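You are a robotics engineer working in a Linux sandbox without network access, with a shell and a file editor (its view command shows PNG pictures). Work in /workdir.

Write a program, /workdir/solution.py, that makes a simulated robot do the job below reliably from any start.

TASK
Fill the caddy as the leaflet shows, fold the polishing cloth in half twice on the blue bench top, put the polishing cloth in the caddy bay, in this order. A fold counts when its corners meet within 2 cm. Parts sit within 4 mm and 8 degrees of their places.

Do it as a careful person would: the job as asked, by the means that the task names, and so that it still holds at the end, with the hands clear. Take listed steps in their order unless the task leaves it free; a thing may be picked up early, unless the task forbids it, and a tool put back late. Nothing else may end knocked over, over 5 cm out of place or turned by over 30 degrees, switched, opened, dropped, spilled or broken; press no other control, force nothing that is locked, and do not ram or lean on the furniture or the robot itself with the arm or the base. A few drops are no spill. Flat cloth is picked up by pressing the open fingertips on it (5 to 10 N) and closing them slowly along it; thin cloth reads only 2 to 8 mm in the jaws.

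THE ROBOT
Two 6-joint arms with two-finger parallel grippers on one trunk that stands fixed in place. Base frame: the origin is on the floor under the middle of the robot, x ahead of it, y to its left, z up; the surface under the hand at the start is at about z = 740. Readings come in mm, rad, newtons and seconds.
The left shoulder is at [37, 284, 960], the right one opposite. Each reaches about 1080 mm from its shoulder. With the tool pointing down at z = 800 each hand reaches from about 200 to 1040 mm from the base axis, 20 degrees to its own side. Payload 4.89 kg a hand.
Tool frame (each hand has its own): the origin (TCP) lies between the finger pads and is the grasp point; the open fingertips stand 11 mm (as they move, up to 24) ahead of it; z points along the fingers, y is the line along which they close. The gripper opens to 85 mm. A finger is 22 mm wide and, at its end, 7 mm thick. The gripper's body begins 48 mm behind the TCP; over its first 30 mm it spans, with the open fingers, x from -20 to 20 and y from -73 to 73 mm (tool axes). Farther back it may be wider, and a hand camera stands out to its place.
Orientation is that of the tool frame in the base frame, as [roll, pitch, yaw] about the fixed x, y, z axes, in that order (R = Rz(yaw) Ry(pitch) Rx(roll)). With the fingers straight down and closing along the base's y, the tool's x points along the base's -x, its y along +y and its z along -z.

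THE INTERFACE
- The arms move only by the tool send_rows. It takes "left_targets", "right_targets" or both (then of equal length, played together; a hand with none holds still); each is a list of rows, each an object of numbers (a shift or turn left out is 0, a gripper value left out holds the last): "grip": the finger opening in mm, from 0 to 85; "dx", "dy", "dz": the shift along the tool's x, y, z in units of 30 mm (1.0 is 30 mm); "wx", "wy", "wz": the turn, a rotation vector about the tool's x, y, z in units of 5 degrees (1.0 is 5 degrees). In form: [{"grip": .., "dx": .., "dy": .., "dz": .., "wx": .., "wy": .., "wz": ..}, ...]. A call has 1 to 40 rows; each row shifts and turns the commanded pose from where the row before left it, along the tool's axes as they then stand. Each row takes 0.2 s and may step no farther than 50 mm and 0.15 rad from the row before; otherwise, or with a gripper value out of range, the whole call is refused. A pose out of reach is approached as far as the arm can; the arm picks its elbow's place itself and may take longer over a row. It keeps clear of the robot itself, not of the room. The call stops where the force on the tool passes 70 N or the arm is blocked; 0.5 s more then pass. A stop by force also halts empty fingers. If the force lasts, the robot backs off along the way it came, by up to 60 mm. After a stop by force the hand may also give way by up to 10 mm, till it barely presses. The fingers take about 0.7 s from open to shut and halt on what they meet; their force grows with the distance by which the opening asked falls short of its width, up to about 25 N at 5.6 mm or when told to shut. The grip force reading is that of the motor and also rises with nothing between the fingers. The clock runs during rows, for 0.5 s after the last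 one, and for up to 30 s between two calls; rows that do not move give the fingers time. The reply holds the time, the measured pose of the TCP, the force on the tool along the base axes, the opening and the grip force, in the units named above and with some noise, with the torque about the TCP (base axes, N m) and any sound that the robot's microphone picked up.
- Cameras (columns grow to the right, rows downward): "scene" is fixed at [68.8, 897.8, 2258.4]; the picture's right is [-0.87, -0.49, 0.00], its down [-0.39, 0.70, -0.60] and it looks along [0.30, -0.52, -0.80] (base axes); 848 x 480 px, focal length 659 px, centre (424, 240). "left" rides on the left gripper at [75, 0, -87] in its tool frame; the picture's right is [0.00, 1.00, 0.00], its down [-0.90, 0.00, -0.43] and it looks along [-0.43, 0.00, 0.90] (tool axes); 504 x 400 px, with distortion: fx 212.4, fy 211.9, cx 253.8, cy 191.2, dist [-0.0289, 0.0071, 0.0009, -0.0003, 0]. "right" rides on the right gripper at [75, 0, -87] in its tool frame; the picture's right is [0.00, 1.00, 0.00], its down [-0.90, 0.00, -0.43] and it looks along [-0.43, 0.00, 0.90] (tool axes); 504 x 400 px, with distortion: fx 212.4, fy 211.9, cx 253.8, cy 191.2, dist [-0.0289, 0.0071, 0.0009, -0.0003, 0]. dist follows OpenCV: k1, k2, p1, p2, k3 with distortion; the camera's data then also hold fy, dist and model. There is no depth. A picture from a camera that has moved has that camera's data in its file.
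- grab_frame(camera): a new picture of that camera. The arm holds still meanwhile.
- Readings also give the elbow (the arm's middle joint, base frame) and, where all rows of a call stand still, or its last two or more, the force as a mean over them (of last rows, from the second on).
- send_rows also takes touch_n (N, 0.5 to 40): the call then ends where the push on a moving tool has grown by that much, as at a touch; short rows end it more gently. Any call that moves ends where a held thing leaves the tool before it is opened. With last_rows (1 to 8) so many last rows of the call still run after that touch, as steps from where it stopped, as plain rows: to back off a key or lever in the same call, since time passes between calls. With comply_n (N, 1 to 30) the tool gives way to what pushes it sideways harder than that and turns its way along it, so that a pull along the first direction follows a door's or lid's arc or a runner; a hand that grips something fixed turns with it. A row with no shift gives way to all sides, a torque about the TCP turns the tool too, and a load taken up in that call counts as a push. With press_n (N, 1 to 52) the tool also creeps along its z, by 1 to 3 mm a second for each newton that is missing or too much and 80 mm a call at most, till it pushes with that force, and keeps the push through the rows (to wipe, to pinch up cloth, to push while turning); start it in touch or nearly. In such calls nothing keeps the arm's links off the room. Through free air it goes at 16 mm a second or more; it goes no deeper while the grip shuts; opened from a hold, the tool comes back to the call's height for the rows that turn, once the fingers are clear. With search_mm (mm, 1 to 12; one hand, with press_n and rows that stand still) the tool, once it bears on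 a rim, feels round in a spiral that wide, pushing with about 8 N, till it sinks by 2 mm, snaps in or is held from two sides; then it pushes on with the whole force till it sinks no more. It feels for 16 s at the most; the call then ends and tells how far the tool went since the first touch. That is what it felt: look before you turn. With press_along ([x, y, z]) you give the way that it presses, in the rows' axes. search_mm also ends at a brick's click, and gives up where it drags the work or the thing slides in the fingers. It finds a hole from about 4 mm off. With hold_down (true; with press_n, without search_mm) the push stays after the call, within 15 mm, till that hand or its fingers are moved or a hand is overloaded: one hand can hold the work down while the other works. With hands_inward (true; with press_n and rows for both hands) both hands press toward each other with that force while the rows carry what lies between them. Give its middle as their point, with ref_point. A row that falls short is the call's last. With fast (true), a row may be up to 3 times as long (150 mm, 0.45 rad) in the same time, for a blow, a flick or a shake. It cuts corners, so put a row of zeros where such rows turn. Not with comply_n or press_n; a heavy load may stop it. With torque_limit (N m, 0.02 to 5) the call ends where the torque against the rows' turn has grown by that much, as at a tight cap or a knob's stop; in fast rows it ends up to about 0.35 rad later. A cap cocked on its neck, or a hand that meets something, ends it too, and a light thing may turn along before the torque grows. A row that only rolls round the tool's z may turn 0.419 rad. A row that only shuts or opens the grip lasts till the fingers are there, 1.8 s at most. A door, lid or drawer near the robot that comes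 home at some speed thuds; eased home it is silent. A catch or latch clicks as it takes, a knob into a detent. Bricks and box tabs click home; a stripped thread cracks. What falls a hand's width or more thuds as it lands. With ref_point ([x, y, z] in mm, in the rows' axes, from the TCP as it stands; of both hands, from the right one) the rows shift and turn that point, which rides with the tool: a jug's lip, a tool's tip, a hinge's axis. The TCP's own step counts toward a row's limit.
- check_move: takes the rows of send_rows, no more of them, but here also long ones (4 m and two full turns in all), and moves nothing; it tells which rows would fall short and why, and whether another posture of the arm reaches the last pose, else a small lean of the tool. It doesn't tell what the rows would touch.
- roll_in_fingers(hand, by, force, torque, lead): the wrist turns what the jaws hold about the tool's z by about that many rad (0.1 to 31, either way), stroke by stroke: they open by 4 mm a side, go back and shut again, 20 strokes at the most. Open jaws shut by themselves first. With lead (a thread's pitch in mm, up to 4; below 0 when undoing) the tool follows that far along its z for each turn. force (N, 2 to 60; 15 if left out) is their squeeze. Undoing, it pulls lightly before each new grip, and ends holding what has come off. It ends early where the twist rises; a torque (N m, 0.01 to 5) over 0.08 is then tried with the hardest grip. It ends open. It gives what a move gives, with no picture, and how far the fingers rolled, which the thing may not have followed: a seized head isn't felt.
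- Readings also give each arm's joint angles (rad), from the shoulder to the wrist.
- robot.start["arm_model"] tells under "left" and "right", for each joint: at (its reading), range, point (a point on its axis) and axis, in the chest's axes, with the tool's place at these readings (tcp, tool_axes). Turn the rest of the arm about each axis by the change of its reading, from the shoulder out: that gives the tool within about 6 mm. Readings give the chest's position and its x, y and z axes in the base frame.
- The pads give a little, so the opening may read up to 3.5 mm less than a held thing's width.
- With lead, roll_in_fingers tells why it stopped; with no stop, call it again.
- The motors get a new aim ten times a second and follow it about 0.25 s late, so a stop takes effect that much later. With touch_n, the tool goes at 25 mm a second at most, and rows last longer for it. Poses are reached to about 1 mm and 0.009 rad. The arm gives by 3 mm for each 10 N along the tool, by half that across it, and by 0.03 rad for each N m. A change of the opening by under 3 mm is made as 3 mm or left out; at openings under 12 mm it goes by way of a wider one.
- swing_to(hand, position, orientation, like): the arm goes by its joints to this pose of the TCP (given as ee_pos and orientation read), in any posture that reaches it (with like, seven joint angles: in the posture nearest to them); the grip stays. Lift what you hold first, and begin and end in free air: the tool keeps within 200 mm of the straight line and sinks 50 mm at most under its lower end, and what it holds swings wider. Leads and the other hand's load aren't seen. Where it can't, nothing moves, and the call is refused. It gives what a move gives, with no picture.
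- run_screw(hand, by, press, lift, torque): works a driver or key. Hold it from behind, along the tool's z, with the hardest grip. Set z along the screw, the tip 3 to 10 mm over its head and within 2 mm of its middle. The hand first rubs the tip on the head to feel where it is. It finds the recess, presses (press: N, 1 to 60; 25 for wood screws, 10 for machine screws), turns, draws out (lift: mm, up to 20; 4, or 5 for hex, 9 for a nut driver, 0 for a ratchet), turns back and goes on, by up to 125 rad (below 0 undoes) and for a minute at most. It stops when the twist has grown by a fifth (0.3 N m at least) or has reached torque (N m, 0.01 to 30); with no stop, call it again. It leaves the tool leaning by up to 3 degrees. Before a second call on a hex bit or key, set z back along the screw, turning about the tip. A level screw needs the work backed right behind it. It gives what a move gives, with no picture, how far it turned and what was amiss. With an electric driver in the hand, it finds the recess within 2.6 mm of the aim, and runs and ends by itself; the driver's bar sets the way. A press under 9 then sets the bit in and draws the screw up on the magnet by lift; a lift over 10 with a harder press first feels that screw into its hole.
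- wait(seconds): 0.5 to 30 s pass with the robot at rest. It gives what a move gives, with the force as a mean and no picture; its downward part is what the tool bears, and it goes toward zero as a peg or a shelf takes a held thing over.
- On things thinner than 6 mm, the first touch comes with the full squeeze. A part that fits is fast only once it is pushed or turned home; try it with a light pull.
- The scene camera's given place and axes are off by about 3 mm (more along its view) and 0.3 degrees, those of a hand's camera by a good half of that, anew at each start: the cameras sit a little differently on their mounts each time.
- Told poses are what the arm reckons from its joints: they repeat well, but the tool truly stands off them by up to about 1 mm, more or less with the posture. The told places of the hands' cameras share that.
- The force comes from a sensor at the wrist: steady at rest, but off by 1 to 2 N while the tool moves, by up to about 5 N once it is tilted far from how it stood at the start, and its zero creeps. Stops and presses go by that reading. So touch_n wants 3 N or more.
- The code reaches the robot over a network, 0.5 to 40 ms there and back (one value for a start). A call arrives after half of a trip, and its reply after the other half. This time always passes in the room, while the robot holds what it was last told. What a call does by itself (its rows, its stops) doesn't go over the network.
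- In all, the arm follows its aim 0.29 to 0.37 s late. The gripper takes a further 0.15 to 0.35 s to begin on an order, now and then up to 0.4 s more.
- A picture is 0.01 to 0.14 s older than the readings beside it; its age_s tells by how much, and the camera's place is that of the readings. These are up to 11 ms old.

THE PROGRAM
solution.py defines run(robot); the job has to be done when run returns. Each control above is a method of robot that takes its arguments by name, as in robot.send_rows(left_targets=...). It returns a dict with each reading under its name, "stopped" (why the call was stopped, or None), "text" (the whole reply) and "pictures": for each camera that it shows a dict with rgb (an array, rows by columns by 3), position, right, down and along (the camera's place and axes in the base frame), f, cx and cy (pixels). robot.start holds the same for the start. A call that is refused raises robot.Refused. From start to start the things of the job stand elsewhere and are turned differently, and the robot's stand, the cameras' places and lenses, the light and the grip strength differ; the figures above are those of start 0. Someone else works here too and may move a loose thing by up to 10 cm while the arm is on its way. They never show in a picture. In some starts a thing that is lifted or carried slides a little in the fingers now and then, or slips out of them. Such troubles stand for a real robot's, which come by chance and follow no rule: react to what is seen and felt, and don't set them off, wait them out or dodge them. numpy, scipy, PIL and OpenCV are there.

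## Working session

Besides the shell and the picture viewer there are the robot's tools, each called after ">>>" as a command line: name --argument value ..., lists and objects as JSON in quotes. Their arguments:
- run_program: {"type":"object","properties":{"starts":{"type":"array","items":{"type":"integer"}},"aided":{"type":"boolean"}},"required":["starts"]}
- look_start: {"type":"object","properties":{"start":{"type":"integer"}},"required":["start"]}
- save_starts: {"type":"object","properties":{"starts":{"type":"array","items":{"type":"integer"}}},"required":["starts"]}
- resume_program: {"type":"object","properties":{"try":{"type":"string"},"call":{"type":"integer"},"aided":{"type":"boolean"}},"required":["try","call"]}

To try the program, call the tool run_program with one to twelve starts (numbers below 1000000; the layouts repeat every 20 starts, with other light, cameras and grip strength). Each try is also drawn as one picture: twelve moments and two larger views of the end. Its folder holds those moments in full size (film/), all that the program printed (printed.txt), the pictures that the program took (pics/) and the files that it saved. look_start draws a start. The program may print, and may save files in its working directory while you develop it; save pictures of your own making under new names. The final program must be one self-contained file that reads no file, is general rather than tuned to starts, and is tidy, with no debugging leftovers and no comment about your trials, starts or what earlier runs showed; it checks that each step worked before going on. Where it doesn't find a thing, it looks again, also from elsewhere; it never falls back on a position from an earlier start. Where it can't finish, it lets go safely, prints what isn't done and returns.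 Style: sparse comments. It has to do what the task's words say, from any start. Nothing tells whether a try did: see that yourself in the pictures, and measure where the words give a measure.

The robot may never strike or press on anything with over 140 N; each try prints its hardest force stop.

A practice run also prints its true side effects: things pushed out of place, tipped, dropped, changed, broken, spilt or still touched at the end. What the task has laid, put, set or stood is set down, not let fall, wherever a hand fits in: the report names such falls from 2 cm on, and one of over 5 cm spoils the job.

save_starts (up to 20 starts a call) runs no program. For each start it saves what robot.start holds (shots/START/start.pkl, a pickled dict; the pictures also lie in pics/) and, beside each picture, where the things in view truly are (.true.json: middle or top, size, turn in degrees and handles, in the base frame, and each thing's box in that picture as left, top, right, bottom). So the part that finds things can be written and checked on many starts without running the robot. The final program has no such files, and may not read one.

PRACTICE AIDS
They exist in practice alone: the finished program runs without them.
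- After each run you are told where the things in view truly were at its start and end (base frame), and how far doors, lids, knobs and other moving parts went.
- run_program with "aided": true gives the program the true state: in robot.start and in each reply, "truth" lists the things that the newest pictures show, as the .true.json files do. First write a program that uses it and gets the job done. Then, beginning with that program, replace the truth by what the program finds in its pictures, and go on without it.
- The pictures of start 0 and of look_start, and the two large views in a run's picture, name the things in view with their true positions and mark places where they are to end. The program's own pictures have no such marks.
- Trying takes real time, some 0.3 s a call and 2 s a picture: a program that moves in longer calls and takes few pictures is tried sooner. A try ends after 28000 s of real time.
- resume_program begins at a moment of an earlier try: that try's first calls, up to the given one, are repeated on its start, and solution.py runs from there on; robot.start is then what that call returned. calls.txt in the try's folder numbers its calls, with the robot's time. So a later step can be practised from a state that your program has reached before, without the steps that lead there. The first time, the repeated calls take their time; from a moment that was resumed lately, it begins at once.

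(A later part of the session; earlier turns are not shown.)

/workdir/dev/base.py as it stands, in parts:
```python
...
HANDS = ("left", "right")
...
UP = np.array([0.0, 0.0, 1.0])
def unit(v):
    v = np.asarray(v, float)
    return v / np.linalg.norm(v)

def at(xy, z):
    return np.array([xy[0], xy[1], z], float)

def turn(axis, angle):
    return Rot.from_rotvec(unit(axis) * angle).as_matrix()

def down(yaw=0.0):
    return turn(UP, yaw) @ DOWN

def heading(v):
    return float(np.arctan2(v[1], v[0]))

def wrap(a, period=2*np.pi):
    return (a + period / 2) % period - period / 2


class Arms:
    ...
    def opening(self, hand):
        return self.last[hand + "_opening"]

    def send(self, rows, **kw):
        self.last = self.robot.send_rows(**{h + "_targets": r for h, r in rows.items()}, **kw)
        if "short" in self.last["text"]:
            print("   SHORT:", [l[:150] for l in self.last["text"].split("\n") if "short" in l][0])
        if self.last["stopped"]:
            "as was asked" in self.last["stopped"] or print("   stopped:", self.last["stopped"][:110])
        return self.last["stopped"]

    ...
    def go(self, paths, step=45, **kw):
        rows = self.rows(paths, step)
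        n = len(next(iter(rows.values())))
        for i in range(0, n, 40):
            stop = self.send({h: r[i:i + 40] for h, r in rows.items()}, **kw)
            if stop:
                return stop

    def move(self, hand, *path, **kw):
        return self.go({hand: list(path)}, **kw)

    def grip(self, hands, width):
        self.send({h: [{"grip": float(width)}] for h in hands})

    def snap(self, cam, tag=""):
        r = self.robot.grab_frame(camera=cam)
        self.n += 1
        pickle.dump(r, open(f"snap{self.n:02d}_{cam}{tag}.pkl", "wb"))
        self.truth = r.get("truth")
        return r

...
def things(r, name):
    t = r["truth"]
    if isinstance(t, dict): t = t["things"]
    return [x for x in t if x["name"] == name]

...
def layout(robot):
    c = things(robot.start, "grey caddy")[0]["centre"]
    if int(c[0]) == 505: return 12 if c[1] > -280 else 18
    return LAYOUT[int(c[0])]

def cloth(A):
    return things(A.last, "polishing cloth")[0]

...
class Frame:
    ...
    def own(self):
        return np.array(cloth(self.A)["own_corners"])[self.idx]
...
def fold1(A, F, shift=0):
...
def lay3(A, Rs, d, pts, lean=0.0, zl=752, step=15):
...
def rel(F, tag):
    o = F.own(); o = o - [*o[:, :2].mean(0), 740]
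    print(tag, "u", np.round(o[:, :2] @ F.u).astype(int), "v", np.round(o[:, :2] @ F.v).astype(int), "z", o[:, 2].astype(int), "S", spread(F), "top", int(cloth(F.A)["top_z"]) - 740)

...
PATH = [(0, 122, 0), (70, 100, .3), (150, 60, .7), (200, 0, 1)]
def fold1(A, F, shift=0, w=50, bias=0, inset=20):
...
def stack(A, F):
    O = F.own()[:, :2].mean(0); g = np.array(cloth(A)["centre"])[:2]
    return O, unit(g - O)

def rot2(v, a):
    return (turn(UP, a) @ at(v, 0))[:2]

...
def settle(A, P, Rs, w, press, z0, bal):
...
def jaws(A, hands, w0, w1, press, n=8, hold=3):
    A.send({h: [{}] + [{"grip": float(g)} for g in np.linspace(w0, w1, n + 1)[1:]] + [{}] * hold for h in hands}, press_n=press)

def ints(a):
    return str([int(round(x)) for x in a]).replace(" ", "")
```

>>> run_program --starts '[6,17,8,9]' --aided true

```text
start 6: the program ran to its end; ended at 133 s after 50 calls; force stops 0; side effects: none; picture: runs/012_start6/film.png
truly, at the start (base frame, mm): grey caddy middle [447.0, -310.0, 755.0], turned -89.0 degrees; polish bottle middle [712.0, -260.0, 789.0], turned 13.0 degrees; felt dauber middle [549.0, 336.0, 772.0], turned 166.0 degrees; felt dauber middle [614.0, 239.0, 772.0], turned -87.0 degrees; hole gauge middle [621.0, -276.0, 771.0], turned -91.0 degrees; polishing cloth middle [553.0, 57.0, 741.0], its own corners [[442.0, 253.0, 741.0], [360.0, -55.0, 741.0], [664.0, -133.0, 741.0], [746.0, 168.0, 742.0]], 99% lying open; blue bench top top [620.0, 0.0, 740.0], turned 90.0 degrees; caddy bay top [414.0, -311.0, 744.0], turned 91.0 degrees; leaflet middle [851.0, 86.0, 873.0], turned -89.0 degrees
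truly, at the end (base frame, mm): grey caddy middle [447.0, -310.0, 755.0], turned -89.0 degrees; polish bottle middle [712.0, -260.0, 789.0], turned 13.0 degrees; felt dauber middle [549.0, 336.0, 772.0], turned 166.0 degrees; felt dauber middle [614.0, 239.0, 772.0], turned -87.0 degrees; hole gauge middle [621.0, -276.0, 771.0], turned -91.0 degrees; polishing cloth middle [437.0, 59.0, 742.0], its own corners [[392.0, 221.0, 742.0], [321.0, -62.0, 743.0], [322.0, -61.0, 741.0], [396.0, 223.0, 741.0]], 50% lying open; caddy bay top [414.0, -311.0, 744.0], turned 91.0 degrees; leaflet middle [851.0, 86.0, 873.0], turned -89.0 degrees
pinch [762.7, 762.6] [2.4, 2.4]
tension [0.1, -0.1] [2.4, 2.4]
fold1 u [-1 -1  1  1] v [ 160 -159  159 -159] z [3 3 1 1] S 319.4 top 8
7 0 [[-2.3, -1.2]] [4.5, 3.5] dv [-34,34,-33,34] du [-2,3,-2,3]
     undone dv [-5,6,-4,6] du [-3,0,-3,-1] top 16.0
14 2 [[-1.1, -5.3], [-1.9, -2.0], [-1.0, -3.2]] [4.9, 7.3] dv [-40,31,-34,33] du [-6,-3,-3,-3]
   stopped: stopped in row 2 (left hand): the held thing left the tool; the commanded pose is now the measured one
     undone dv [-2,-2,3,-1] du [1,-1,3,-2] top 12.0
7 2 [[3.8, -0.7], [-0.3, -1.7], [0.7, -2.0]] [4.9, 4.5] dv [-41,35,-41,36] du [-7,0,-9,-1]
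     undone dv [-8,5,-9,6] du [-8,0,-9,-1] top 21.0
14 0 [[-0.2, 1.2]] [4.9, 3.5] dv [-35,37,-36,37] du [-3,-3,-4,-3]
   stopped: stopped in row 2 (right hand): the held thing left the tool; the commanded pose is now the measured one
     undone dv [0,3,-2,3] du [-2,-6,-3,-6] top 25.0
time: 132.7
left_ee_pos: [383.3, 73.5, 805.5]
left_orientation: [-3.14, 0.14, 2.902]
left_force: [-0.5, 1.2, -0.2]
left_wrist_torque: [-0.16, -0.1, -0.03]
left_opening: 75.9
left_grip_force: 0.1
left_joint angles: [0.555, 0.293, 0.0, 2.302, 2.728, 1.613, 0.314]
left_elbow: [161.1, 349.0, 1367.0]
right_ee_pos: [488.2, 47.2, 804.3]
right_orientation: [-3.138, 0.147, -0.237]
right_force: [-0.1, 0.0, -0.8]
right_wrist_torque: [0.0, 0.03, 0.01]
right_opening: 76.3
right_grip_force: 0.1
right_joint angles: [0.574, 0.602, 0.0, 1.681, 2.185, 1.463, -2.335]
right_elbow: [258.8, -283.0, 1309.8]
left joints allow a turn about the tool's z of: [3.316, -2.618]
right joints allow a turn about the tool's z of: [5.236, -0.698]
chest position: [0.0, 0.1, 960.0]
chest axes: [[1.0, 0.0, 0.0], [0.0, 1.0, 0.0], [0.0, 0.0, 1.0]]
stopped in row 2 (right hand): the held thing left the tool; the commanded pose is now the measured one

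start 17: the program ran to its end; ended at 122 s after 50 calls; force stops 0; side effects: none; picture: runs/012_start17/film.png
truly, at the start (base frame, mm): grey caddy middle [449.0, -342.0, 755.0], turned -79.0 degrees; polish bottle middle [678.0, -411.0, 789.0], turned -29.0 degrees; felt dauber middle [630.0, 234.0, 772.0], turned 22.0 degrees; felt dauber middle [702.0, 299.0, 772.0], turned -156.0 degrees; hole gauge middle [697.0, -191.0, 771.0], turned -159.0 degrees; polishing cloth middle [525.0, -1.0, 741.0], its own corners [[403.0, 188.0, 741.0], [338.0, -123.0, 741.0], [646.0, -185.0, 741.0], [712.0, 121.0, 742.0]], 99% lying open; blue bench top top [620.0, -50.0, 740.0], turned 90.0 degrees; caddy bay top [417.0, -348.0, 744.0], turned 101.0 degrees; leaflet middle [844.0, -66.0, 873.0], turned -93.0 degrees
truly, at the end (base frame, mm): grey caddy middle [449.0, -342.0, 755.0], turned -79.0 degrees; felt dauber middle [630.0, 234.0, 772.0], turned 22.0 degrees; felt dauber middle [702.0, 299.0, 772.0], turned -156.0 degrees; hole gauge middle [697.0, -191.0, 771.0], turned -159.0 degrees; polishing cloth middle [437.0, 4.0, 742.0], its own corners [[378.0, 162.0, 742.0], [339.0, -133.0, 743.0], [338.0, -134.0, 741.0], [384.0, 165.0, 741.0]], 50% lying open; blue bench top top [620.0, -50.0, 740.0], turned 90.0 degrees; caddy bay top [417.0, -348.0, 744.0], turned 101.0 degrees; leaflet middle [844.0, -66.0, 873.0], turned -93.0 degrees
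pinch [763.5, 761.8] [2.4, 2.4]
tension [0.3, -0.7] [2.4, 2.4]
fold1 u [ 0 -2  2  0] v [ 160 -158  157 -160] z [3 2 1 1] S 319.7 top 12
14 2 [[0.8, -2.9], [-0.6, -3.0], [-0.8, -4.4]] [4.4, 6.1] dv [-33,35,-33,36] du [2,7,1,4]
   stopped: stopped in row 2 (left hand): the held thing left the tool; the commanded pose is now the measured one
     undone dv [-8,3,-9,2] du [-5,0,-6,-1] top 15.0
7 2 [[-1.6, -4.2], [-2.5, -2.4], [-1.7, -2.1]] [4.4, 6.5] dv [-45,32,-32,33] du [-12,-2,-3,-2]
   stopped: stopped in row 2 (right hand): the held thing left the tool; the commanded pose is now the measured one
     undone dv [-8,1,-3,3] du [-7,3,-4,3] top 19.0
14 0 [[-3.7, -2.7]] [4.1, 6.8] dv [-34,38,-32,37] du [-6,3,-6,2]
   stopped: stopped in row 2 (right hand): the held thing left the tool; the commanded pose is now the measured one
     undone dv [1,-1,2,-1] du [-4,2,-3,1] top 15.0
7 0 [[-1.1, -4.4]] [7.5, 7.5] dv [-32,32,-32,32] du [-6,-1,-6,-2]
     undone dv [-2,1,-1,1] du [-4,-1,-3,-1] top 15.0
time: 121.9
left_ee_pos: [384.6, 12.5, 807.0]
left_orientation: [3.14, 0.136, 2.993]
left_force: [-0.4, 0.1, -1.1]
left_wrist_torque: [-0.01, -0.06, 0.0]
left_opening: 76.5
left_grip_force: 0.1
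left_joint angles: [0.67, 0.374, 0.0, 2.155, 2.648, 1.639, 0.518]
left_elbow: [176.9, 318.1, 1355.9]
right_ee_pos: [490.6, -4.3, 807.3]
right_orientation: [-3.135, 0.143, -0.15]
right_force: [-0.4, -0.3, -0.6]
right_wrist_torque: [0.02, 0.0, -0.01]
right_opening: 76.2
right_grip_force: 0.0
right_joint angles: [0.503, 0.539, 0.0, 1.782, 2.211, 1.478, -2.494]
right_elbow: [247.9, -309.0, 1324.9]
left joints allow a turn about the tool's z of: [3.491, -2.443]
right joints allow a turn about the tool's z of: [5.411, -0.524]
chest position: [-0.2, -0.0, 959.9]
chest axes: [[1.0, 0.0, 0.0001], [0.0, 1.0, 0.0], [-0.0001, 0.0, 1.0]]

start 8: the program ran to its end; ended at 109 s after 50 calls; force stops 0; side effects: none; picture: runs/012_start8/film.png
truly, at the start (base frame, mm): grey caddy middle [576.0, -442.0, 755.0], turned -69.0 degrees; polish bottle middle [716.0, -252.0, 789.0], turned 86.0 degrees; felt dauber middle [700.0, 315.0, 772.0], turned -60.0 degrees; felt dauber middle [559.0, 281.0, 772.0], turned 124.0 degrees; hole gauge middle [565.0, -236.0, 771.0], turned -13.0 degrees; polishing cloth middle [545.0, 56.0, 741.0], its own corners [[452.0, 261.0, 741.0], [343.0, -38.0, 741.0], [638.0, -144.0, 741.0], [748.0, 149.0, 742.0]], 99% lying open; blue bench top top [670.0, 0.0, 740.0], turned 90.0 degrees; caddy bay top [545.0, -454.0, 744.0], turned 111.0 degrees; leaflet middle [898.0, 59.0, 873.0], turned -88.0 degrees
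truly, at the end (base frame, mm): grey caddy middle [576.0, -442.0, 755.0], turned -69.0 degrees; polish bottle middle [716.0, -252.0, 789.0], turned 86.0 degrees; felt dauber middle [700.0, 315.0, 772.0], turned -60.0 degrees; felt dauber middle [559.0, 281.0, 772.0], turned 124.0 degrees; polishing cloth middle [492.0, 55.0, 742.0], its own corners [[479.0, 231.0, 743.0], [365.0, -64.0, 743.0], [366.0, -64.0, 741.0], [479.0, 230.0, 741.0]], 52% lying open; leaflet middle [898.0, 59.0, 873.0], turned -88.0 degrees
pinch [762.1, 762.6] [2.4, 2.4]
tension [-0.2, 0.2] [2.4, 2.4]
fold1 u [ 1 -4  4 -2] v [ 160 -159  158 -159] z [3 3 1 1] S 318.7 top 8
7 2 [[-2.1, 3.1], [-1.5, -0.4], [-1.1, -1.7]] [4.3, 3.5] dv [-30,35,-31,35] du [-1,-1,-2,-1]
     undone dv [-4,4,-3,3] du [-2,-1,-3,-2] top 14.0
14 0 [[-3.8, 0.3]] [4.3, 3.5] dv [-32,29,-32,29] du [0,7,0,6]
   stopped: stopped in row 2 (left hand): the held thing left the tool; the commanded pose is now the measured one
     undone dv [3,-2,3,-2] du [1,3,1,3] top 9.0
7 0 [[-3.4, -1.4]] [4.1, 3.5] dv [-33,32,-34,33] du [-2,2,-1,2]
     undone dv [0,2,0,3] du [1,2,1,2] top 12.0
14 2 [[-3.6, -2.1], [-1.0, -1.0], [-2.5, 0.2]] [5.9, 8.4] dv [-30,33,-31,33] du [0,-1,0,-1]
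   stopped: stopped in row 2 (right hand): the held thing left the tool; the commanded pose is now the measured one
     undone dv [2,-1,1,-1] du [2,-2,1,-2] top 8.0
time: 109.1
left_ee_pos: [444.3, 75.8, 805.3]
left_orientation: [-3.14, 0.141, 2.786]
left_force: [-0.7, 0.0, -0.2]
left_wrist_torque: [-0.02, -0.11, 0.02]
left_opening: 76.4
left_grip_force: 0.0
left_joint angles: [0.475, 0.36, 0.0, 2.196, 2.697, 1.587, 0.119]
left_elbow: [189.8, 344.9, 1358.2]
right_ee_pos: [544.9, 36.0, 804.3]
right_orientation: [-3.142, 0.147, -0.356]
right_force: [0.7, -0.8, 0.2]
right_wrist_torque: [0.11, 0.09, -0.02]
right_opening: 76.4
right_grip_force: 0.1
right_joint angles: [0.511, 0.661, 0.0, 1.574, 2.14, 1.459, -2.281]
right_elbow: [284.1, -286.1, 1295.1]
left joints allow a turn about the tool's z of: [3.142, -2.793]
right joints allow a turn about the tool's z of: [5.236, -0.698]
chest position: [0.2, 0.2, 960.0]
chest axes: [[1.0, 0.0, -0.0001], [0.0, 1.0, 0.0], [0.0001, 0.0, 1.0]]
stopped in row 2 (right hand): the held thing left the tool; the commanded pose is now the measured one

start 9: the program ran to its end; ended at 217 s after 50 calls; force stops 0; side effects: none; picture: runs/012_start9/film.png
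truly, at the start (base frame, mm): grey caddy middle [482.0, -293.0, 755.0], turned -84.0 degrees; polish bottle middle [691.0, -334.0, 789.0], turned 14.0 degrees; felt dauber middle [458.0, 276.0, 772.0], turned -20.0 degrees; felt dauber middle [711.0, 218.0, 772.0], turned 33.0 degrees; hole gauge middle [718.0, -420.0, 771.0], turned 155.0 degrees; polishing cloth middle [602.0, 13.0, 741.0], its own corners [[479.0, 201.0, 741.0], [417.0, -110.0, 741.0], [724.0, -170.0, 741.0], [790.0, 135.0, 742.0]], 99% lying open; blue bench top top [670.0, -50.0, 740.0], turned 90.0 degrees; caddy bay top [450.0, -296.0, 744.0], turned 96.0 degrees; leaflet middle [874.0, -103.0, 873.0], turned -88.0 degrees
truly, at the end (base frame, mm): grey caddy middle [482.0, -293.0, 755.0], turned -84.0 degrees; polish bottle middle [691.0, -334.0, 789.0], turned 14.0 degrees; felt dauber middle [458.0, 276.0, 772.0], turned -20.0 degrees; hole gauge middle [718.0, -420.0, 771.0], turned 155.0 degrees; polishing cloth middle [483.0, 14.0, 744.0], its own corners [[431.0, 158.0, 743.0], [375.0, -90.0, 742.0], [376.0, -96.0, 741.0], [436.0, 153.0, 741.0]], 44% lying open; blue bench top top [670.0, -50.0, 740.0], turned 90.0 degrees; caddy bay top [450.0, -296.0, 744.0], turned 96.0 degrees; leaflet middle [851.0, -98.0, 873.0], turned -83.0 degrees
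pinch [762.8, 762.8] [2.4, 6.4]
tension [0.2, 0.5] [2.4, 2.4]
fold1 u [-2 -3  5 -1] v [ 160 -158  157 -159] z [3 2 1 1] S 319.3 top 8
14 0 [[-3.8, -4.4]] [4.8, 12.0] dv [-33,41,-34,40] du [-1,-4,-2,-7]
   stopped: stopped in row 2 (right hand): the held thing left the tool; the commanded pose is now the measured one
     undone dv [1,4,0,4] du [2,-3,1,-6] top 11.0
7 0 [[1.1, -0.6]] [6.4, 8.8] dv [-31,35,-31,34] du [-1,1,-1,1]
     undone dv [-1,2,-1,1] du [2,1,1,3] top 16.0
14 2 [[-2.3, -0.9], [0.3, -0.2], [-0.1, 0.3]] [88.1, 4.1] dv [-29,26,-29,24] du [3,8,2,8]
   stopped: stopped in row 2 (left hand): the held thing left the tool; the commanded pose is now the measured one
     undone dv [-33,29,-32,28] du [-21,-18,-20,-19] top 32.0
7 2 [[-0.2, 0.0], [0.0, 0.8], [-0.3, 0.4]] [4.3, 8.8] dv [-36,34,-35,32] du [0,1,0,1]
     undone dv [0,-2,1,-5] du [6,4,6,5] top 34.0
time: 217.4
left_ee_pos: [421.7, 29.1, 806.8]
left_orientation: [3.14, 0.135, 2.916]
left_force: [0.2, -0.5, -0.9]
left_wrist_torque: [0.08, 0.03, 0.02]
left_opening: 76.0
left_grip_force: 0.0
left_joint angles: [0.593, 0.389, 0.0, 2.133, 2.648, 1.62, 0.365]
left_elbow: [190.0, 324.2, 1353.0]
right_ee_pos: [527.0, 4.7, 807.3]
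right_orientation: [3.136, 0.143, -0.218]
right_force: [-0.5, 0.3, 0.2]
right_wrist_torque: [-0.04, -0.08, -0.02]
right_opening: 75.2
right_grip_force: 0.0
right_joint angles: [0.489, 0.599, 0.0, 1.672, 2.159, 1.482, -2.438]
right_elbow: [268.0, -301.1, 1311.2]
left joints allow a turn about the tool's z of: [3.316, -2.618]
right joints allow a turn about the tool's z of: [5.411, -0.524]
chest position: [-0.0, -0.1, 960.0]
chest axes: [[1.0, 0.0, 0.0], [0.0, 1.0, 0.0], [0.0, 0.0, 1.0]]
```

```bash
cd /workdir && cat runs/012_start9/calls.txt | awk '{printf "%s:%s ", $1,$2}'; echo; ls runs/012_start9/pics | head -40; cat dev/sheet.py; python3 dev/sheet.py 012_start9 4 400 'pics/*left.png@1:' 'pics/*right.png@2:'
```

```text
1:3.9 2:5.4 3:7.0 4:15.6 5:21.7 6:26.2 7:27.5 8:29.6 9:32.7 10:34.2 11:36.1 12:38.2 13:40.3 14:40.3 15:46.7 16:46.7 17:46.7 18:77.6 19:78.6 20:79.7 21:81.7 22:83.8 23:85.2 24:95.3 25:95.4 26:95.4 27:100.1 28:101.2 29:102.2 30:104.3 31:106.3 32:108.5 33:109.8 34:111.1 35:148.6 36:148.6 37:148.6 38:189.9 39:191.0 40:192.1 41:194.2 42:196.2 43:197.7 44:198.9 45:200.2 46:210.1 47:210.1 48:210.2 49:216.3 50:217.4 
000_left.json
000_left.png
000_right.json
000_right.png
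000_scene.json
000_scene.png
020_right.json
020_right.png
023_left.json
023_left.png
024_right.json
024_right.png
035_left.json
035_left.png
036_right.json
036_right.png
049_left.json
049_left.png
050_right.json
050_right.png
062_left.json
062_left.png
063_right.json
063_right.png
import sys,glob,cv2,numpy as np,os
# sheet.py runprefix cols width pattern...
runs=sorted(glob.glob(f'/workdir/runs/{sys.argv[1]}*')); cols=int(sys.argv[2]); W=int(sys.argv[3])
if os.path.isdir('/workdir/runs/'+sys.argv[1]): runs=['/workdir/runs/'+sys.argv[1]]
fs=[]
for run in runs:
    for p in sys.argv[4:]:
        sl=slice(None)
        if '@' in p: p,s=p.split('@'); sl=eval('np.s_['+s+']')
        g=[f for f in (sorted(glob.glob(f'{run}/pics/{p}*.png')) or sorted(glob.glob(f'{run}/{p}*.png'))) if '/000_' not in f]
        fs+=list(np.atleast_1d(np.array(g)[sl]))
H=int(W*400/504); ims=[]
for f in fs:
    im=cv2.imread(f)
    if os.environ.get('CROP') and im.shape[1]==504: x0,y0,x1,y1=map(int,os.environ['CROP'].split(',')); im=im[y0:y1,x0:x1]
    s=min(W/im.shape[1],H/im.shape[0]); im=cv2.resize(im,None,fx=s,fy=s,interpolation=cv2.INTER_AREA if s<1 else cv2.INTER_CUBIC)
    c=np.zeros((H,W,3),np.uint8); c[:im.shape[0],:im.shape[1]]=im[:H,:W]
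    cv2.putText(c,f.split('/')[3].split('start')[1]+':'+os.path.basename(f)[:-4],(4,14),0,0.5,(0,0,255),1); ims.append(c)
while len(ims)%cols: ims.append(ims[0]*0)
cv2.imwrite('/workdir/v/s.png',np.vstack([np.hstack(ims[i:i+cols]) for i in range(0,len(ims),cols)]))
print(len(fs))Traceback (most recent call last):
  File "/workdir/dev/sheet.py", line 20, in <module>
    cv2.imwrite('/workdir/v/s.png',np.vstack([np.hstack(ims[i:i+cols]) for i in range(0,len(ims),cols)]))
                                   ~~~~~~~~~^^^^^^^^^^^^^^^^^^^^^^^^^^^^^^^^^^^^^^^^^^^^^^^^^^^^^^^^^^^^
    return _nx.concatenate(arrs, 0, dtype=dtype, casting=casting)
           ~~~~~~~~~~~~~~~^^^^^^^^^^^^^^^^^^^^^^^^^^^^^^^^^^^^^^^
ValueError: need at least one array to concatenate
```

View /workdir/v/s.png

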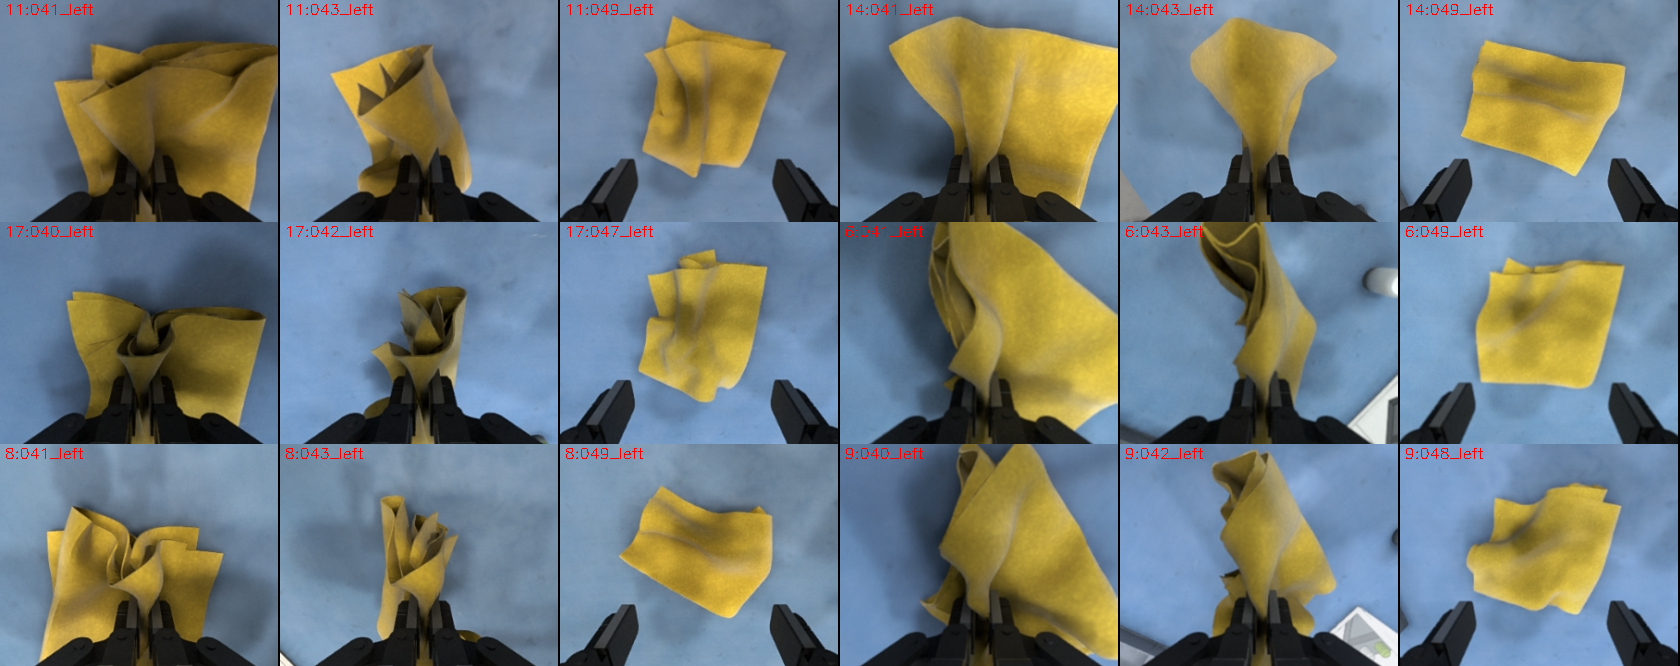

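```bash
cd /workdir && CROP=100,60,404,300 python3 dev/sheet.py 012_start9 4 300 '*left' '*right@1:'; grep -n "" runs/012_start9/calls.txt | sed -n '15p;18p;35p;38p'
```

```text
8
15:15 46.7 s send_rows
18:18 77.6 s send_rows
35:35 148.6 s send_rows
38:38 189.9 s send_rows
```

View /workdir/v/s.png

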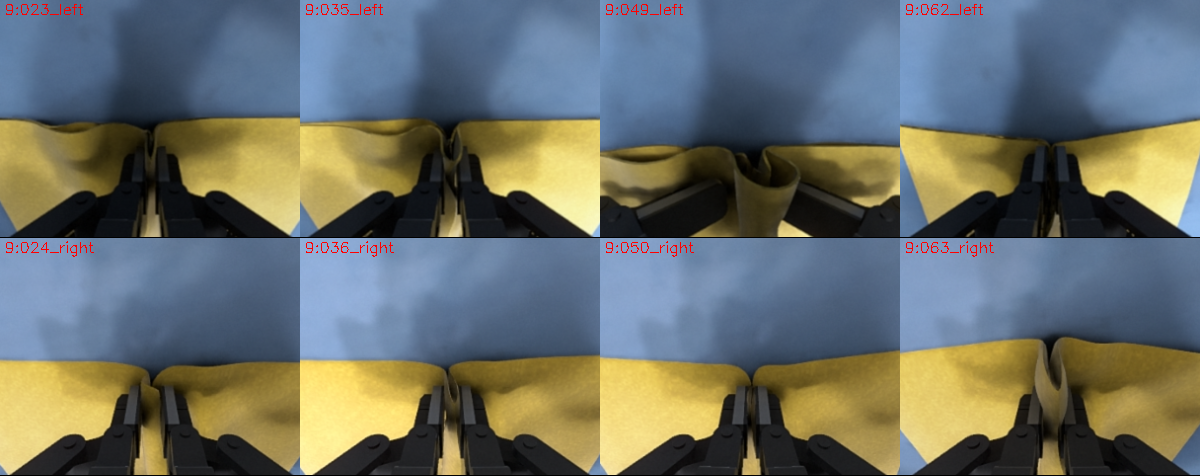

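```bash
cd /workdir
cat > dev/cam.py <<'EOF'
import numpy as np, cv2, pickle, json, glob
def load(n): return pickle.load(open(f'/workdir/shots/{n}/start.pkl','rb'))
def truth(n):
    out={}
    for f in sorted(glob.glob(f'/workdir/shots/{n}/pics/*.true.json')):
        for t in json.load(open(f))['things']:
            k=(t['name'],tuple(t.get('centre',t.get('top'))))
            out[k]=t
    return list(out.values())
def project(pic,P):
    d=np.asarray(P,float)-np.array(pic['position'])
    z=d@np.array(pic['along']); x=d@np.array(pic['right'])/z; y=d@np.array(pic['down'])/z
    k1,k2,p1,p2,k3=pic.get('dist') or [0]*5
    r=x*x+y*y; g=1+k1*r+k2*r*r+k3*r**3
    return np.stack([pic['f']*(x*g+2*p1*x*y+p2*(r+2*x*x))+pic['cx'], pic.get('fy',pic['f'])*(y*g+p1*(r+2*y*y)+2*p2*x*y)+pic['cy']],-1)
EOF
cat > /tmp/a.py <<'EOF'
import sys; sys.path.insert(0,'/workdir/dev')
from cam import *
s=load(0); print({k:v for k,v in s['pictures']['right'].items() if k!='rgb'}); print(s.keys()); print(s['arm_model'])
acc=[]
for n in range(20):
    s=load(n); pic=s['pictures']['right']; c=[t for t in truth(n) if t['name']=='grey caddy'][0]
    a=np.radians(c['yaw']); X,Y=np.meshgrid(np.arange(-130,130,.5),np.arange(160,-160,-.5))
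    P=np.stack([c['centre'][0]+X*np.cos(a)-Y*np.sin(a),c['centre'][1]+X*np.sin(a)+Y*np.cos(a),X*0+770],-1)
    uv=project(pic,P).astype(np.float32)
    acc.append(cv2.remap(pic['rgb'],uv[...,0],uv[...,1],cv2.INTER_CUBIC))
m=np.median(acc,0).astype(np.uint8)
cv2.imwrite('/workdir/v/s.png',np.hstack([m,acc[6],acc[4]])[...,::-1])
ims=[cv2.resize(load(n)['pictures'][h]['rgb'],None,fx=.66,fy=.66,interpolation=cv2.INTER_AREA) for n in range(20) for h in ['right']]
cv2.imwrite('/workdir/v/t.png',np.vstack([np.hstack(ims[i:i+5]) for i in range(0,20,5)])[...,::-1])
EOF
python3 /tmp/a.py
```

```text
{'position': array([ 457.2, -299.9, 1168.2]), 'right': array([ 5.e-04,  1.e+00, -1.e-04]), 'down': array([ 9.032e-01, -5.000e-04,  4.292e-01]), 'along': array([ 4.292e-01, -4.000e-04, -9.032e-01]), 'f': 212.4, 'cx': 253.8, 'cy': 191.2, 'fy': 211.9, 'dist': array([-0.0289,  0.0071,  0.0009, -0.0003,  0.    ]), 'model': 'radial', 'age_s': 0.04}
dict_keys(['stopped', 'text', 'time', 'left_ee_pos', 'left_orientation', 'left_force', 'left_wrist_torque', 'left_opening', 'left_grip_force', 'left_joint angles', 'left_elbow', 'right_ee_pos', 'right_orientation', 'right_force', 'right_wrist_torque', 'right_opening', 'right_grip_force', 'right_joint angles', 'right_elbow', 'chest position', 'chest axes', 'pictures', 'arm_model'])
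{'left': {'at': [0.16825, 0.00524, 0.0, 1.71304, 1.71985, 1.57202, 0.16877], 'range': [[-2.96706, 2.96706], [-1.65806, 1.95477], [0.0, 0.0], [0.03491, 2.86234], [-1.15192, 4.76475], [-2.96706, 2.96706], [-3.05433, 3.05433]], 'point': [[60.0, 420.0, 0.0], [36.9, 283.9, 0.0], [36.9, 283.9, 0.0], [61.0, 412.7, 425.0], [443.3, 347.8, 367.4], [422.0, 222.6, 367.4], [520.8, 206.0, 267.6]], 'axis': [[0.0, 0.0, -1.0], [0.1674, 0.9859, 0.0], [0.0, 0.0, 0.0], [0.1674, 0.9859, 0.0], [-0.1674, -0.9859, 0.0], [0.9859, -0.1674, 0.0017], [-0.0019, -0.001, 1.0]], 'slides': [False, False, False, False, False, False, False], 'tcp': [521.1, 206.1, 125.6], 'tool_axes': [[-1.0, -0.0006, -0.0019], [-0.0006, 1.0, 0.001], [0.0019, 0.001, -1.0]]}, 'right': {'at': [-0.03211, -0.04555, 0.0, 1.7736, 1.72788, 1.5708, -0.03211], 'range': [[-2.96706, 2.96706], [-1.65806, 1.95477], [0.0, 0.0], [0.03491, 2.86234], [-1.15192, 4.76475], [-2.96706, 2.96706], [-3.05433, 3.05433]], 'point': [[60.0, -420.0, 0.0], [64.4, -282.1, 0.0], [64.4, -282.1, 0.0], [40.9, -412.4, 424.6], [427.9, -424.8, 363.1], [431.9, -297.9, 363.1], [531.9, -301.1, 263.1]], 'axis': [[0.0, 0.0, 1.0], [0.0321, 0.9995, 0.0], [0.0, 0.0, 0.0], [0.0321, 0.9995, 0.0], [-0.0321, -0.9995, 0.0], [-0.9995, 0.0321, 0.0004], [-0.0004, 0.0001, -1.0]], 'slides': [False, False, False, False, False, False, False], 'tcp': [531.8, -301.1, 121.1], 'tool_axes': [[-1.0, -0.0001, 0.0004], [-0.0001, 1.0, 0.0001], [-0.0004, 0.0001, -1.0]]}}Traceback (most recent call last):
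  File "/tmp/a.py", line 9, in <module>
    uv=project(pic,P).astype(np.float32)
       ~~~~~~~^^^^^^^
  File "/workdir/dev/cam.py", line 13, in project
    k1,k2,p1,p2,k3=pic.get('dist') or [0]*5
                   ^^^^^^^^^^^^^^^^^^^^^^^^
ValueError: The truth value of an array with more than one element is ambiguous. Use a.any() or a.all()
```

View /workdir/v/s.png

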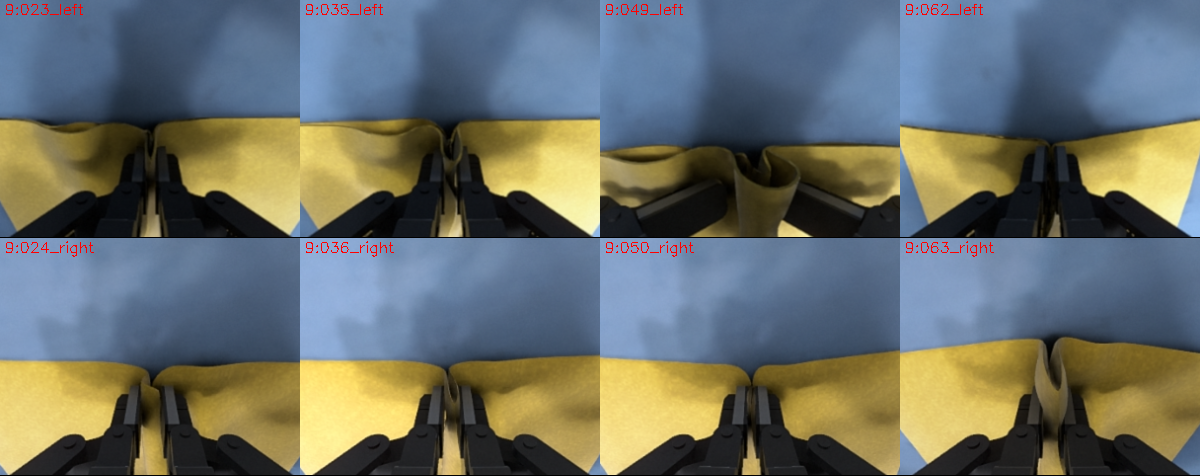

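View /workdir/v/t.png

```text
The path /workdir/v/t.png does not exist. Please provide a valid path.
```

```bash
cd /workdir && sed -i "s/pic.get('dist') or \[0\]\*5/pic.get('dist',[0]*5)/" dev/cam.py && sed -i '3d' /tmp/a.py && rm -f v/s.png && python3 /tmp/a.py
```

```text
(no output)
```

View /workdir/v/s.png

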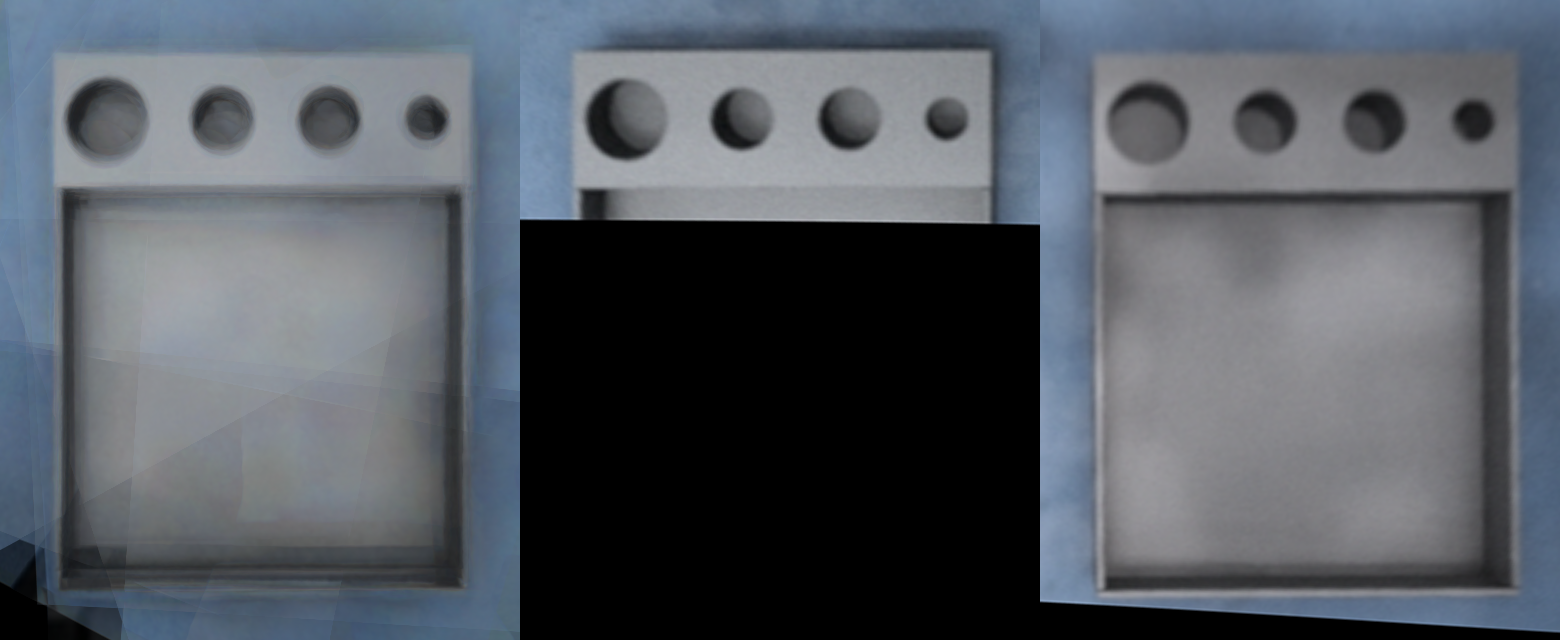

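View /workdir/v/t.png

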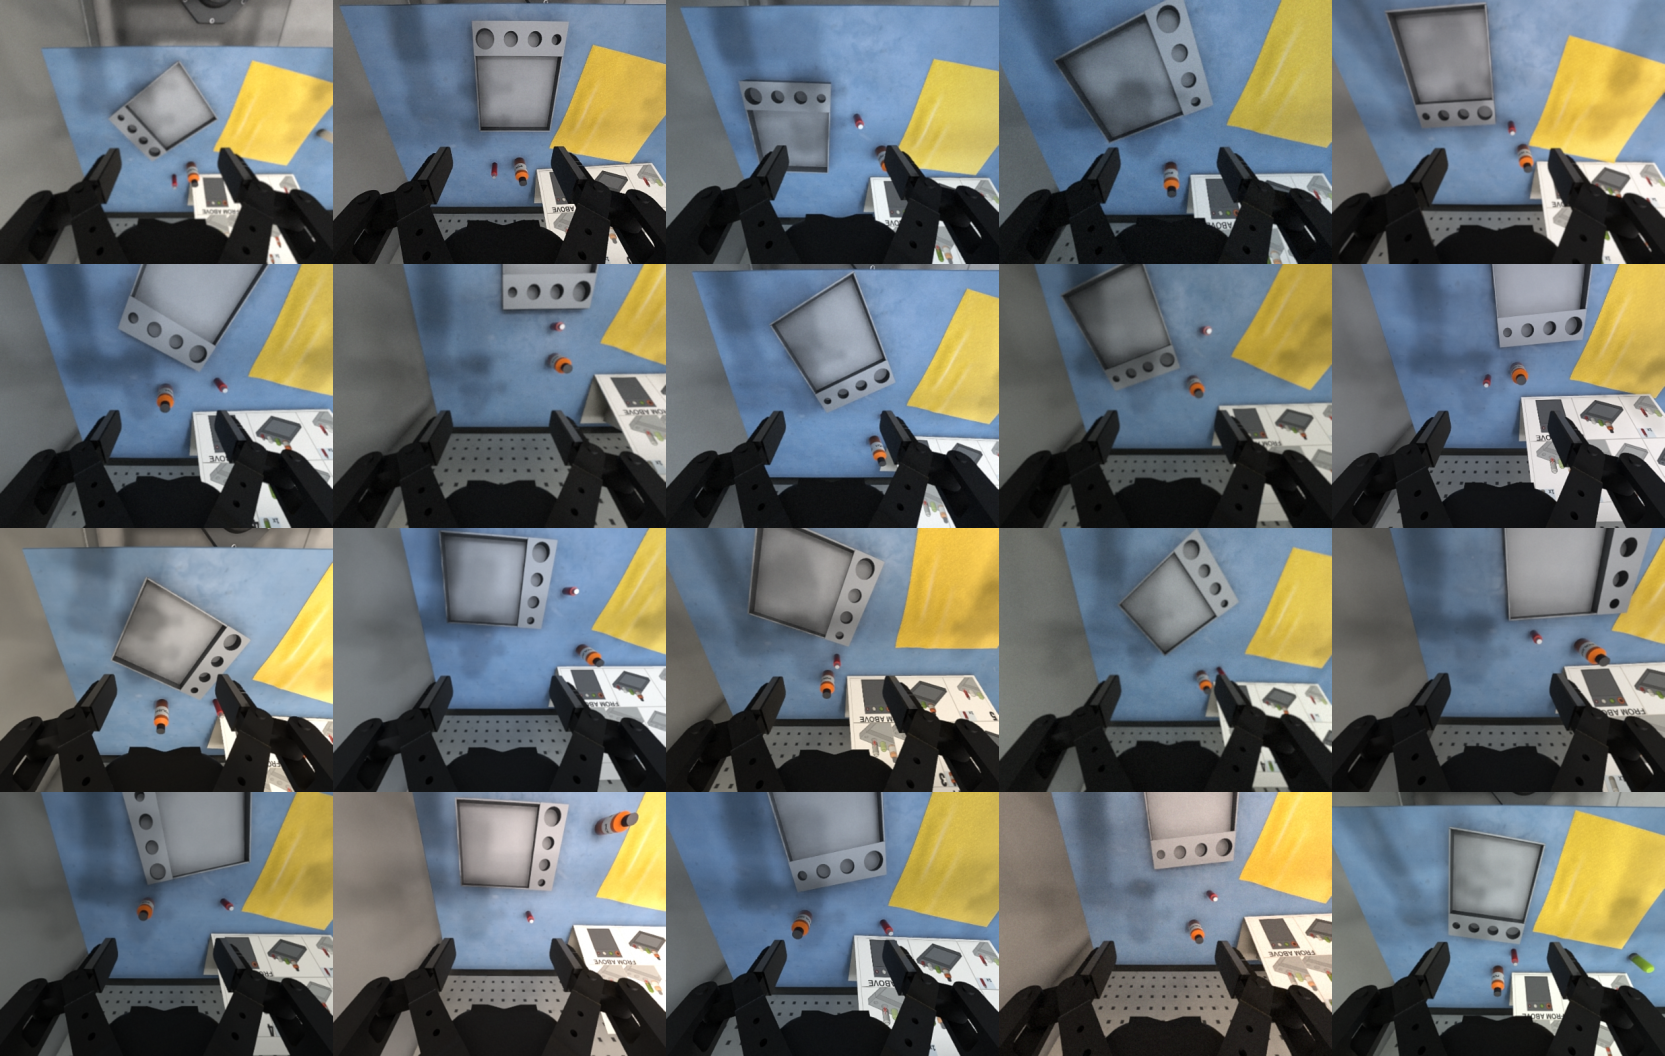

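```bash
cd /workdir
cat >> dev/base.py <<'EOF'

BASE = {"left": np.array([60.0, 420.0]), "right": np.array([60.0, -420.0])}
def slack(h, p, R):
    W = p - 242 * R[:, 2]
    r = np.sqrt(np.sum((W[:2] - BASE[h]) ** 2) - 133 ** 2)
    return 817 - np.hypot(r - 100, W[2] - 960)

def look(A, h, xy, z=960, yaw=0.0, tag=""):
    R = down(yaw)
    A.move(h, (at(xy, z) - 50 * R[:, 0], R, 85))
    A.snap(h, tag)

def fold2b(A, F, w=74, bias=-4, tilt=8, off=54, press=7, lean=0.35, stroke=True, path=PATH):
    o = F.own()[:, :2]
    v = unit(o[0] + o[2] - o[1] - o[3]); u = np.array([v[1], -v[0]]); yaw = heading(u)
    c = o.mean(0) + 77 * u + bias * v
    T = turn([0, 1, 0], -np.radians(tilt))
    near, far = ("left", "right") if slack("right", at(c + 54 * u + 70 * v, 915), down(yaw + np.pi) @ T) > 50 else ("right", "left")
    Rs = {near: down(yaw) @ T, far: down(yaw + np.pi) @ T}
    P = {near: c - off * u, far: c + off * u}
    S = {"left": 1, "right": -1}
    A.go({h: [(at(c + 1.55 * (P[h] - c) + 100 * v * S[h], 870), Rs[h], w), (at(P[h], 840), Rs[h], w)] for h in HANDS})
    settle(A, P, Rs, w, press, 748, 0)
    jaws(A, HANDS, w, 0, press)
    d = F.own()[:, :2] - o
    print("near", near, [A.opening(h) for h in (near, far)], "dv", ints(d @ v), "du", ints(d @ u))
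    A.snap(near, "pinch"); A.snap(far, "pinch")
    A.go({h: [(at(P[h], 800), Rs[h]), (at(P[h], 915), Rs[h]), (at(P[h] - 150 * v, 915), Rs[h])] for h in HANDS}, step=15)
    print([A.opening(h) for h in (near, far)], end=" "); rel(F, "up"); A.snap(near, "up")
    E = lay3(A, Rs, v, path, lean)
    rel(F, "laid")
    A.grip(HANDS, 25)
    if stroke:
        A.go({h: [(E[h][0] + at(12 * v, 9), E[h][1]), (E[h][0] + at(55 * v, 7), E[h][1]), (E[h][0] + at(55 * v, 110), Rs[h])] for h in HANDS}, step=12)
    else:
        A.go({h: [(E[h][0] - 40 * E[h][1][:, 2], E[h][1]), (E[h][0] + 110 * UP, Rs[h])] for h in HANDS}, step=15)
    rel(F, "fold2")
    A.go({h: [(at(c + 1.55 * (P[h] - c) + 150 * v * S[h], 900), Rs[h], 85), (at([450, 330 * S[h]], 980), down(-1.5 * S[h]), 85)] for h in HANDS})
    return u, v

def carry(A, F, u, v, depth=55, side=70, w=80, press=8, h="right"):
    O = F.own()[:, :2].mean(0)
    look(A, h, O + 80 * u + 80 * v, 920, heading(v), "stack")
    g = O + depth * u + side * v
    R = down(heading(v))
    settle(A, {h: g}, {h: R}, w, press, 752, 0)
    jaws(A, [h], w, 0, press)
    A.snap(h, "cpinch")
    A.move(h, (at(g, 800), R), (at(g, 950), R), step=15)
    print("hang", A.opening(h), end=" "); rel(F, "")
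    cad = things(A.robot.start, "grey caddy")[0]; a = np.radians(cad["yaw"])
    bay = np.array(cad["centre"][:2]) + rot2([0, -32.5], a)
    da = wrap(a - heading(u) + 0.7, np.pi) - 0.7
    u, v, R = rot2(u, da), rot2(v, da), turn(UP, da) @ R
    g = bay + (depth - 79) * u + (side - 78) * v
    L = 123 - depth
    A.move(h, (at(g + L * u, 950), R), (at(g + L * u, 810 + L), R), step=25)
    A.snap(h, "over")
    E = lay3(A, {h: R}, -u, [(0, L, 0), (0.3 * L, 0.85 * L, 0), (0.75 * L, 0.5 * L, 0), (L + 15, 16, 0), (L, 2, 0)], 0, zl=756)[h]
    A.move(h, (E[0] - 20 * UP, R), step=3, touch_n=3)
    A.send({h: [{}] * 3}, press_n=press)
    A.snap(h, "down")
    jaws(A, [h], 8, w + 3, press, hold=1)
    A.move(h, (at(E[0], 880), R))
    rel(F, "carried"); print("open", cloth(A)["lies_open"], "centre", ints([(np.array(cloth(A)["centre"][:2]) - bay) @ k for k in (u, v)]))
    look(A, h, bay, 900, heading(v), "end")
EOF
cat > dev/exp12.py <<'EOF'
def run(robot):
    A = Arms(robot); F = Frame(A)
    n = layout(robot)
    xe = things(A.last, "blue bench top")[0]["top"][0] - 340
    fold1(A, F, np.array([xe + 150, F.m[1]]))
    A.move("left", (at([450, 400], 980), down(-1.5)))
    look(A, "right", cloth(A)["centre"], 980, 0.0, "half")
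    u, v = fold2b(A, F, stroke=n % 2 == 0)
    carry(A, F, u, v)
EOF
cat dev/base.py dev/exp12.py > solution.py
```

```text
(no output)
```

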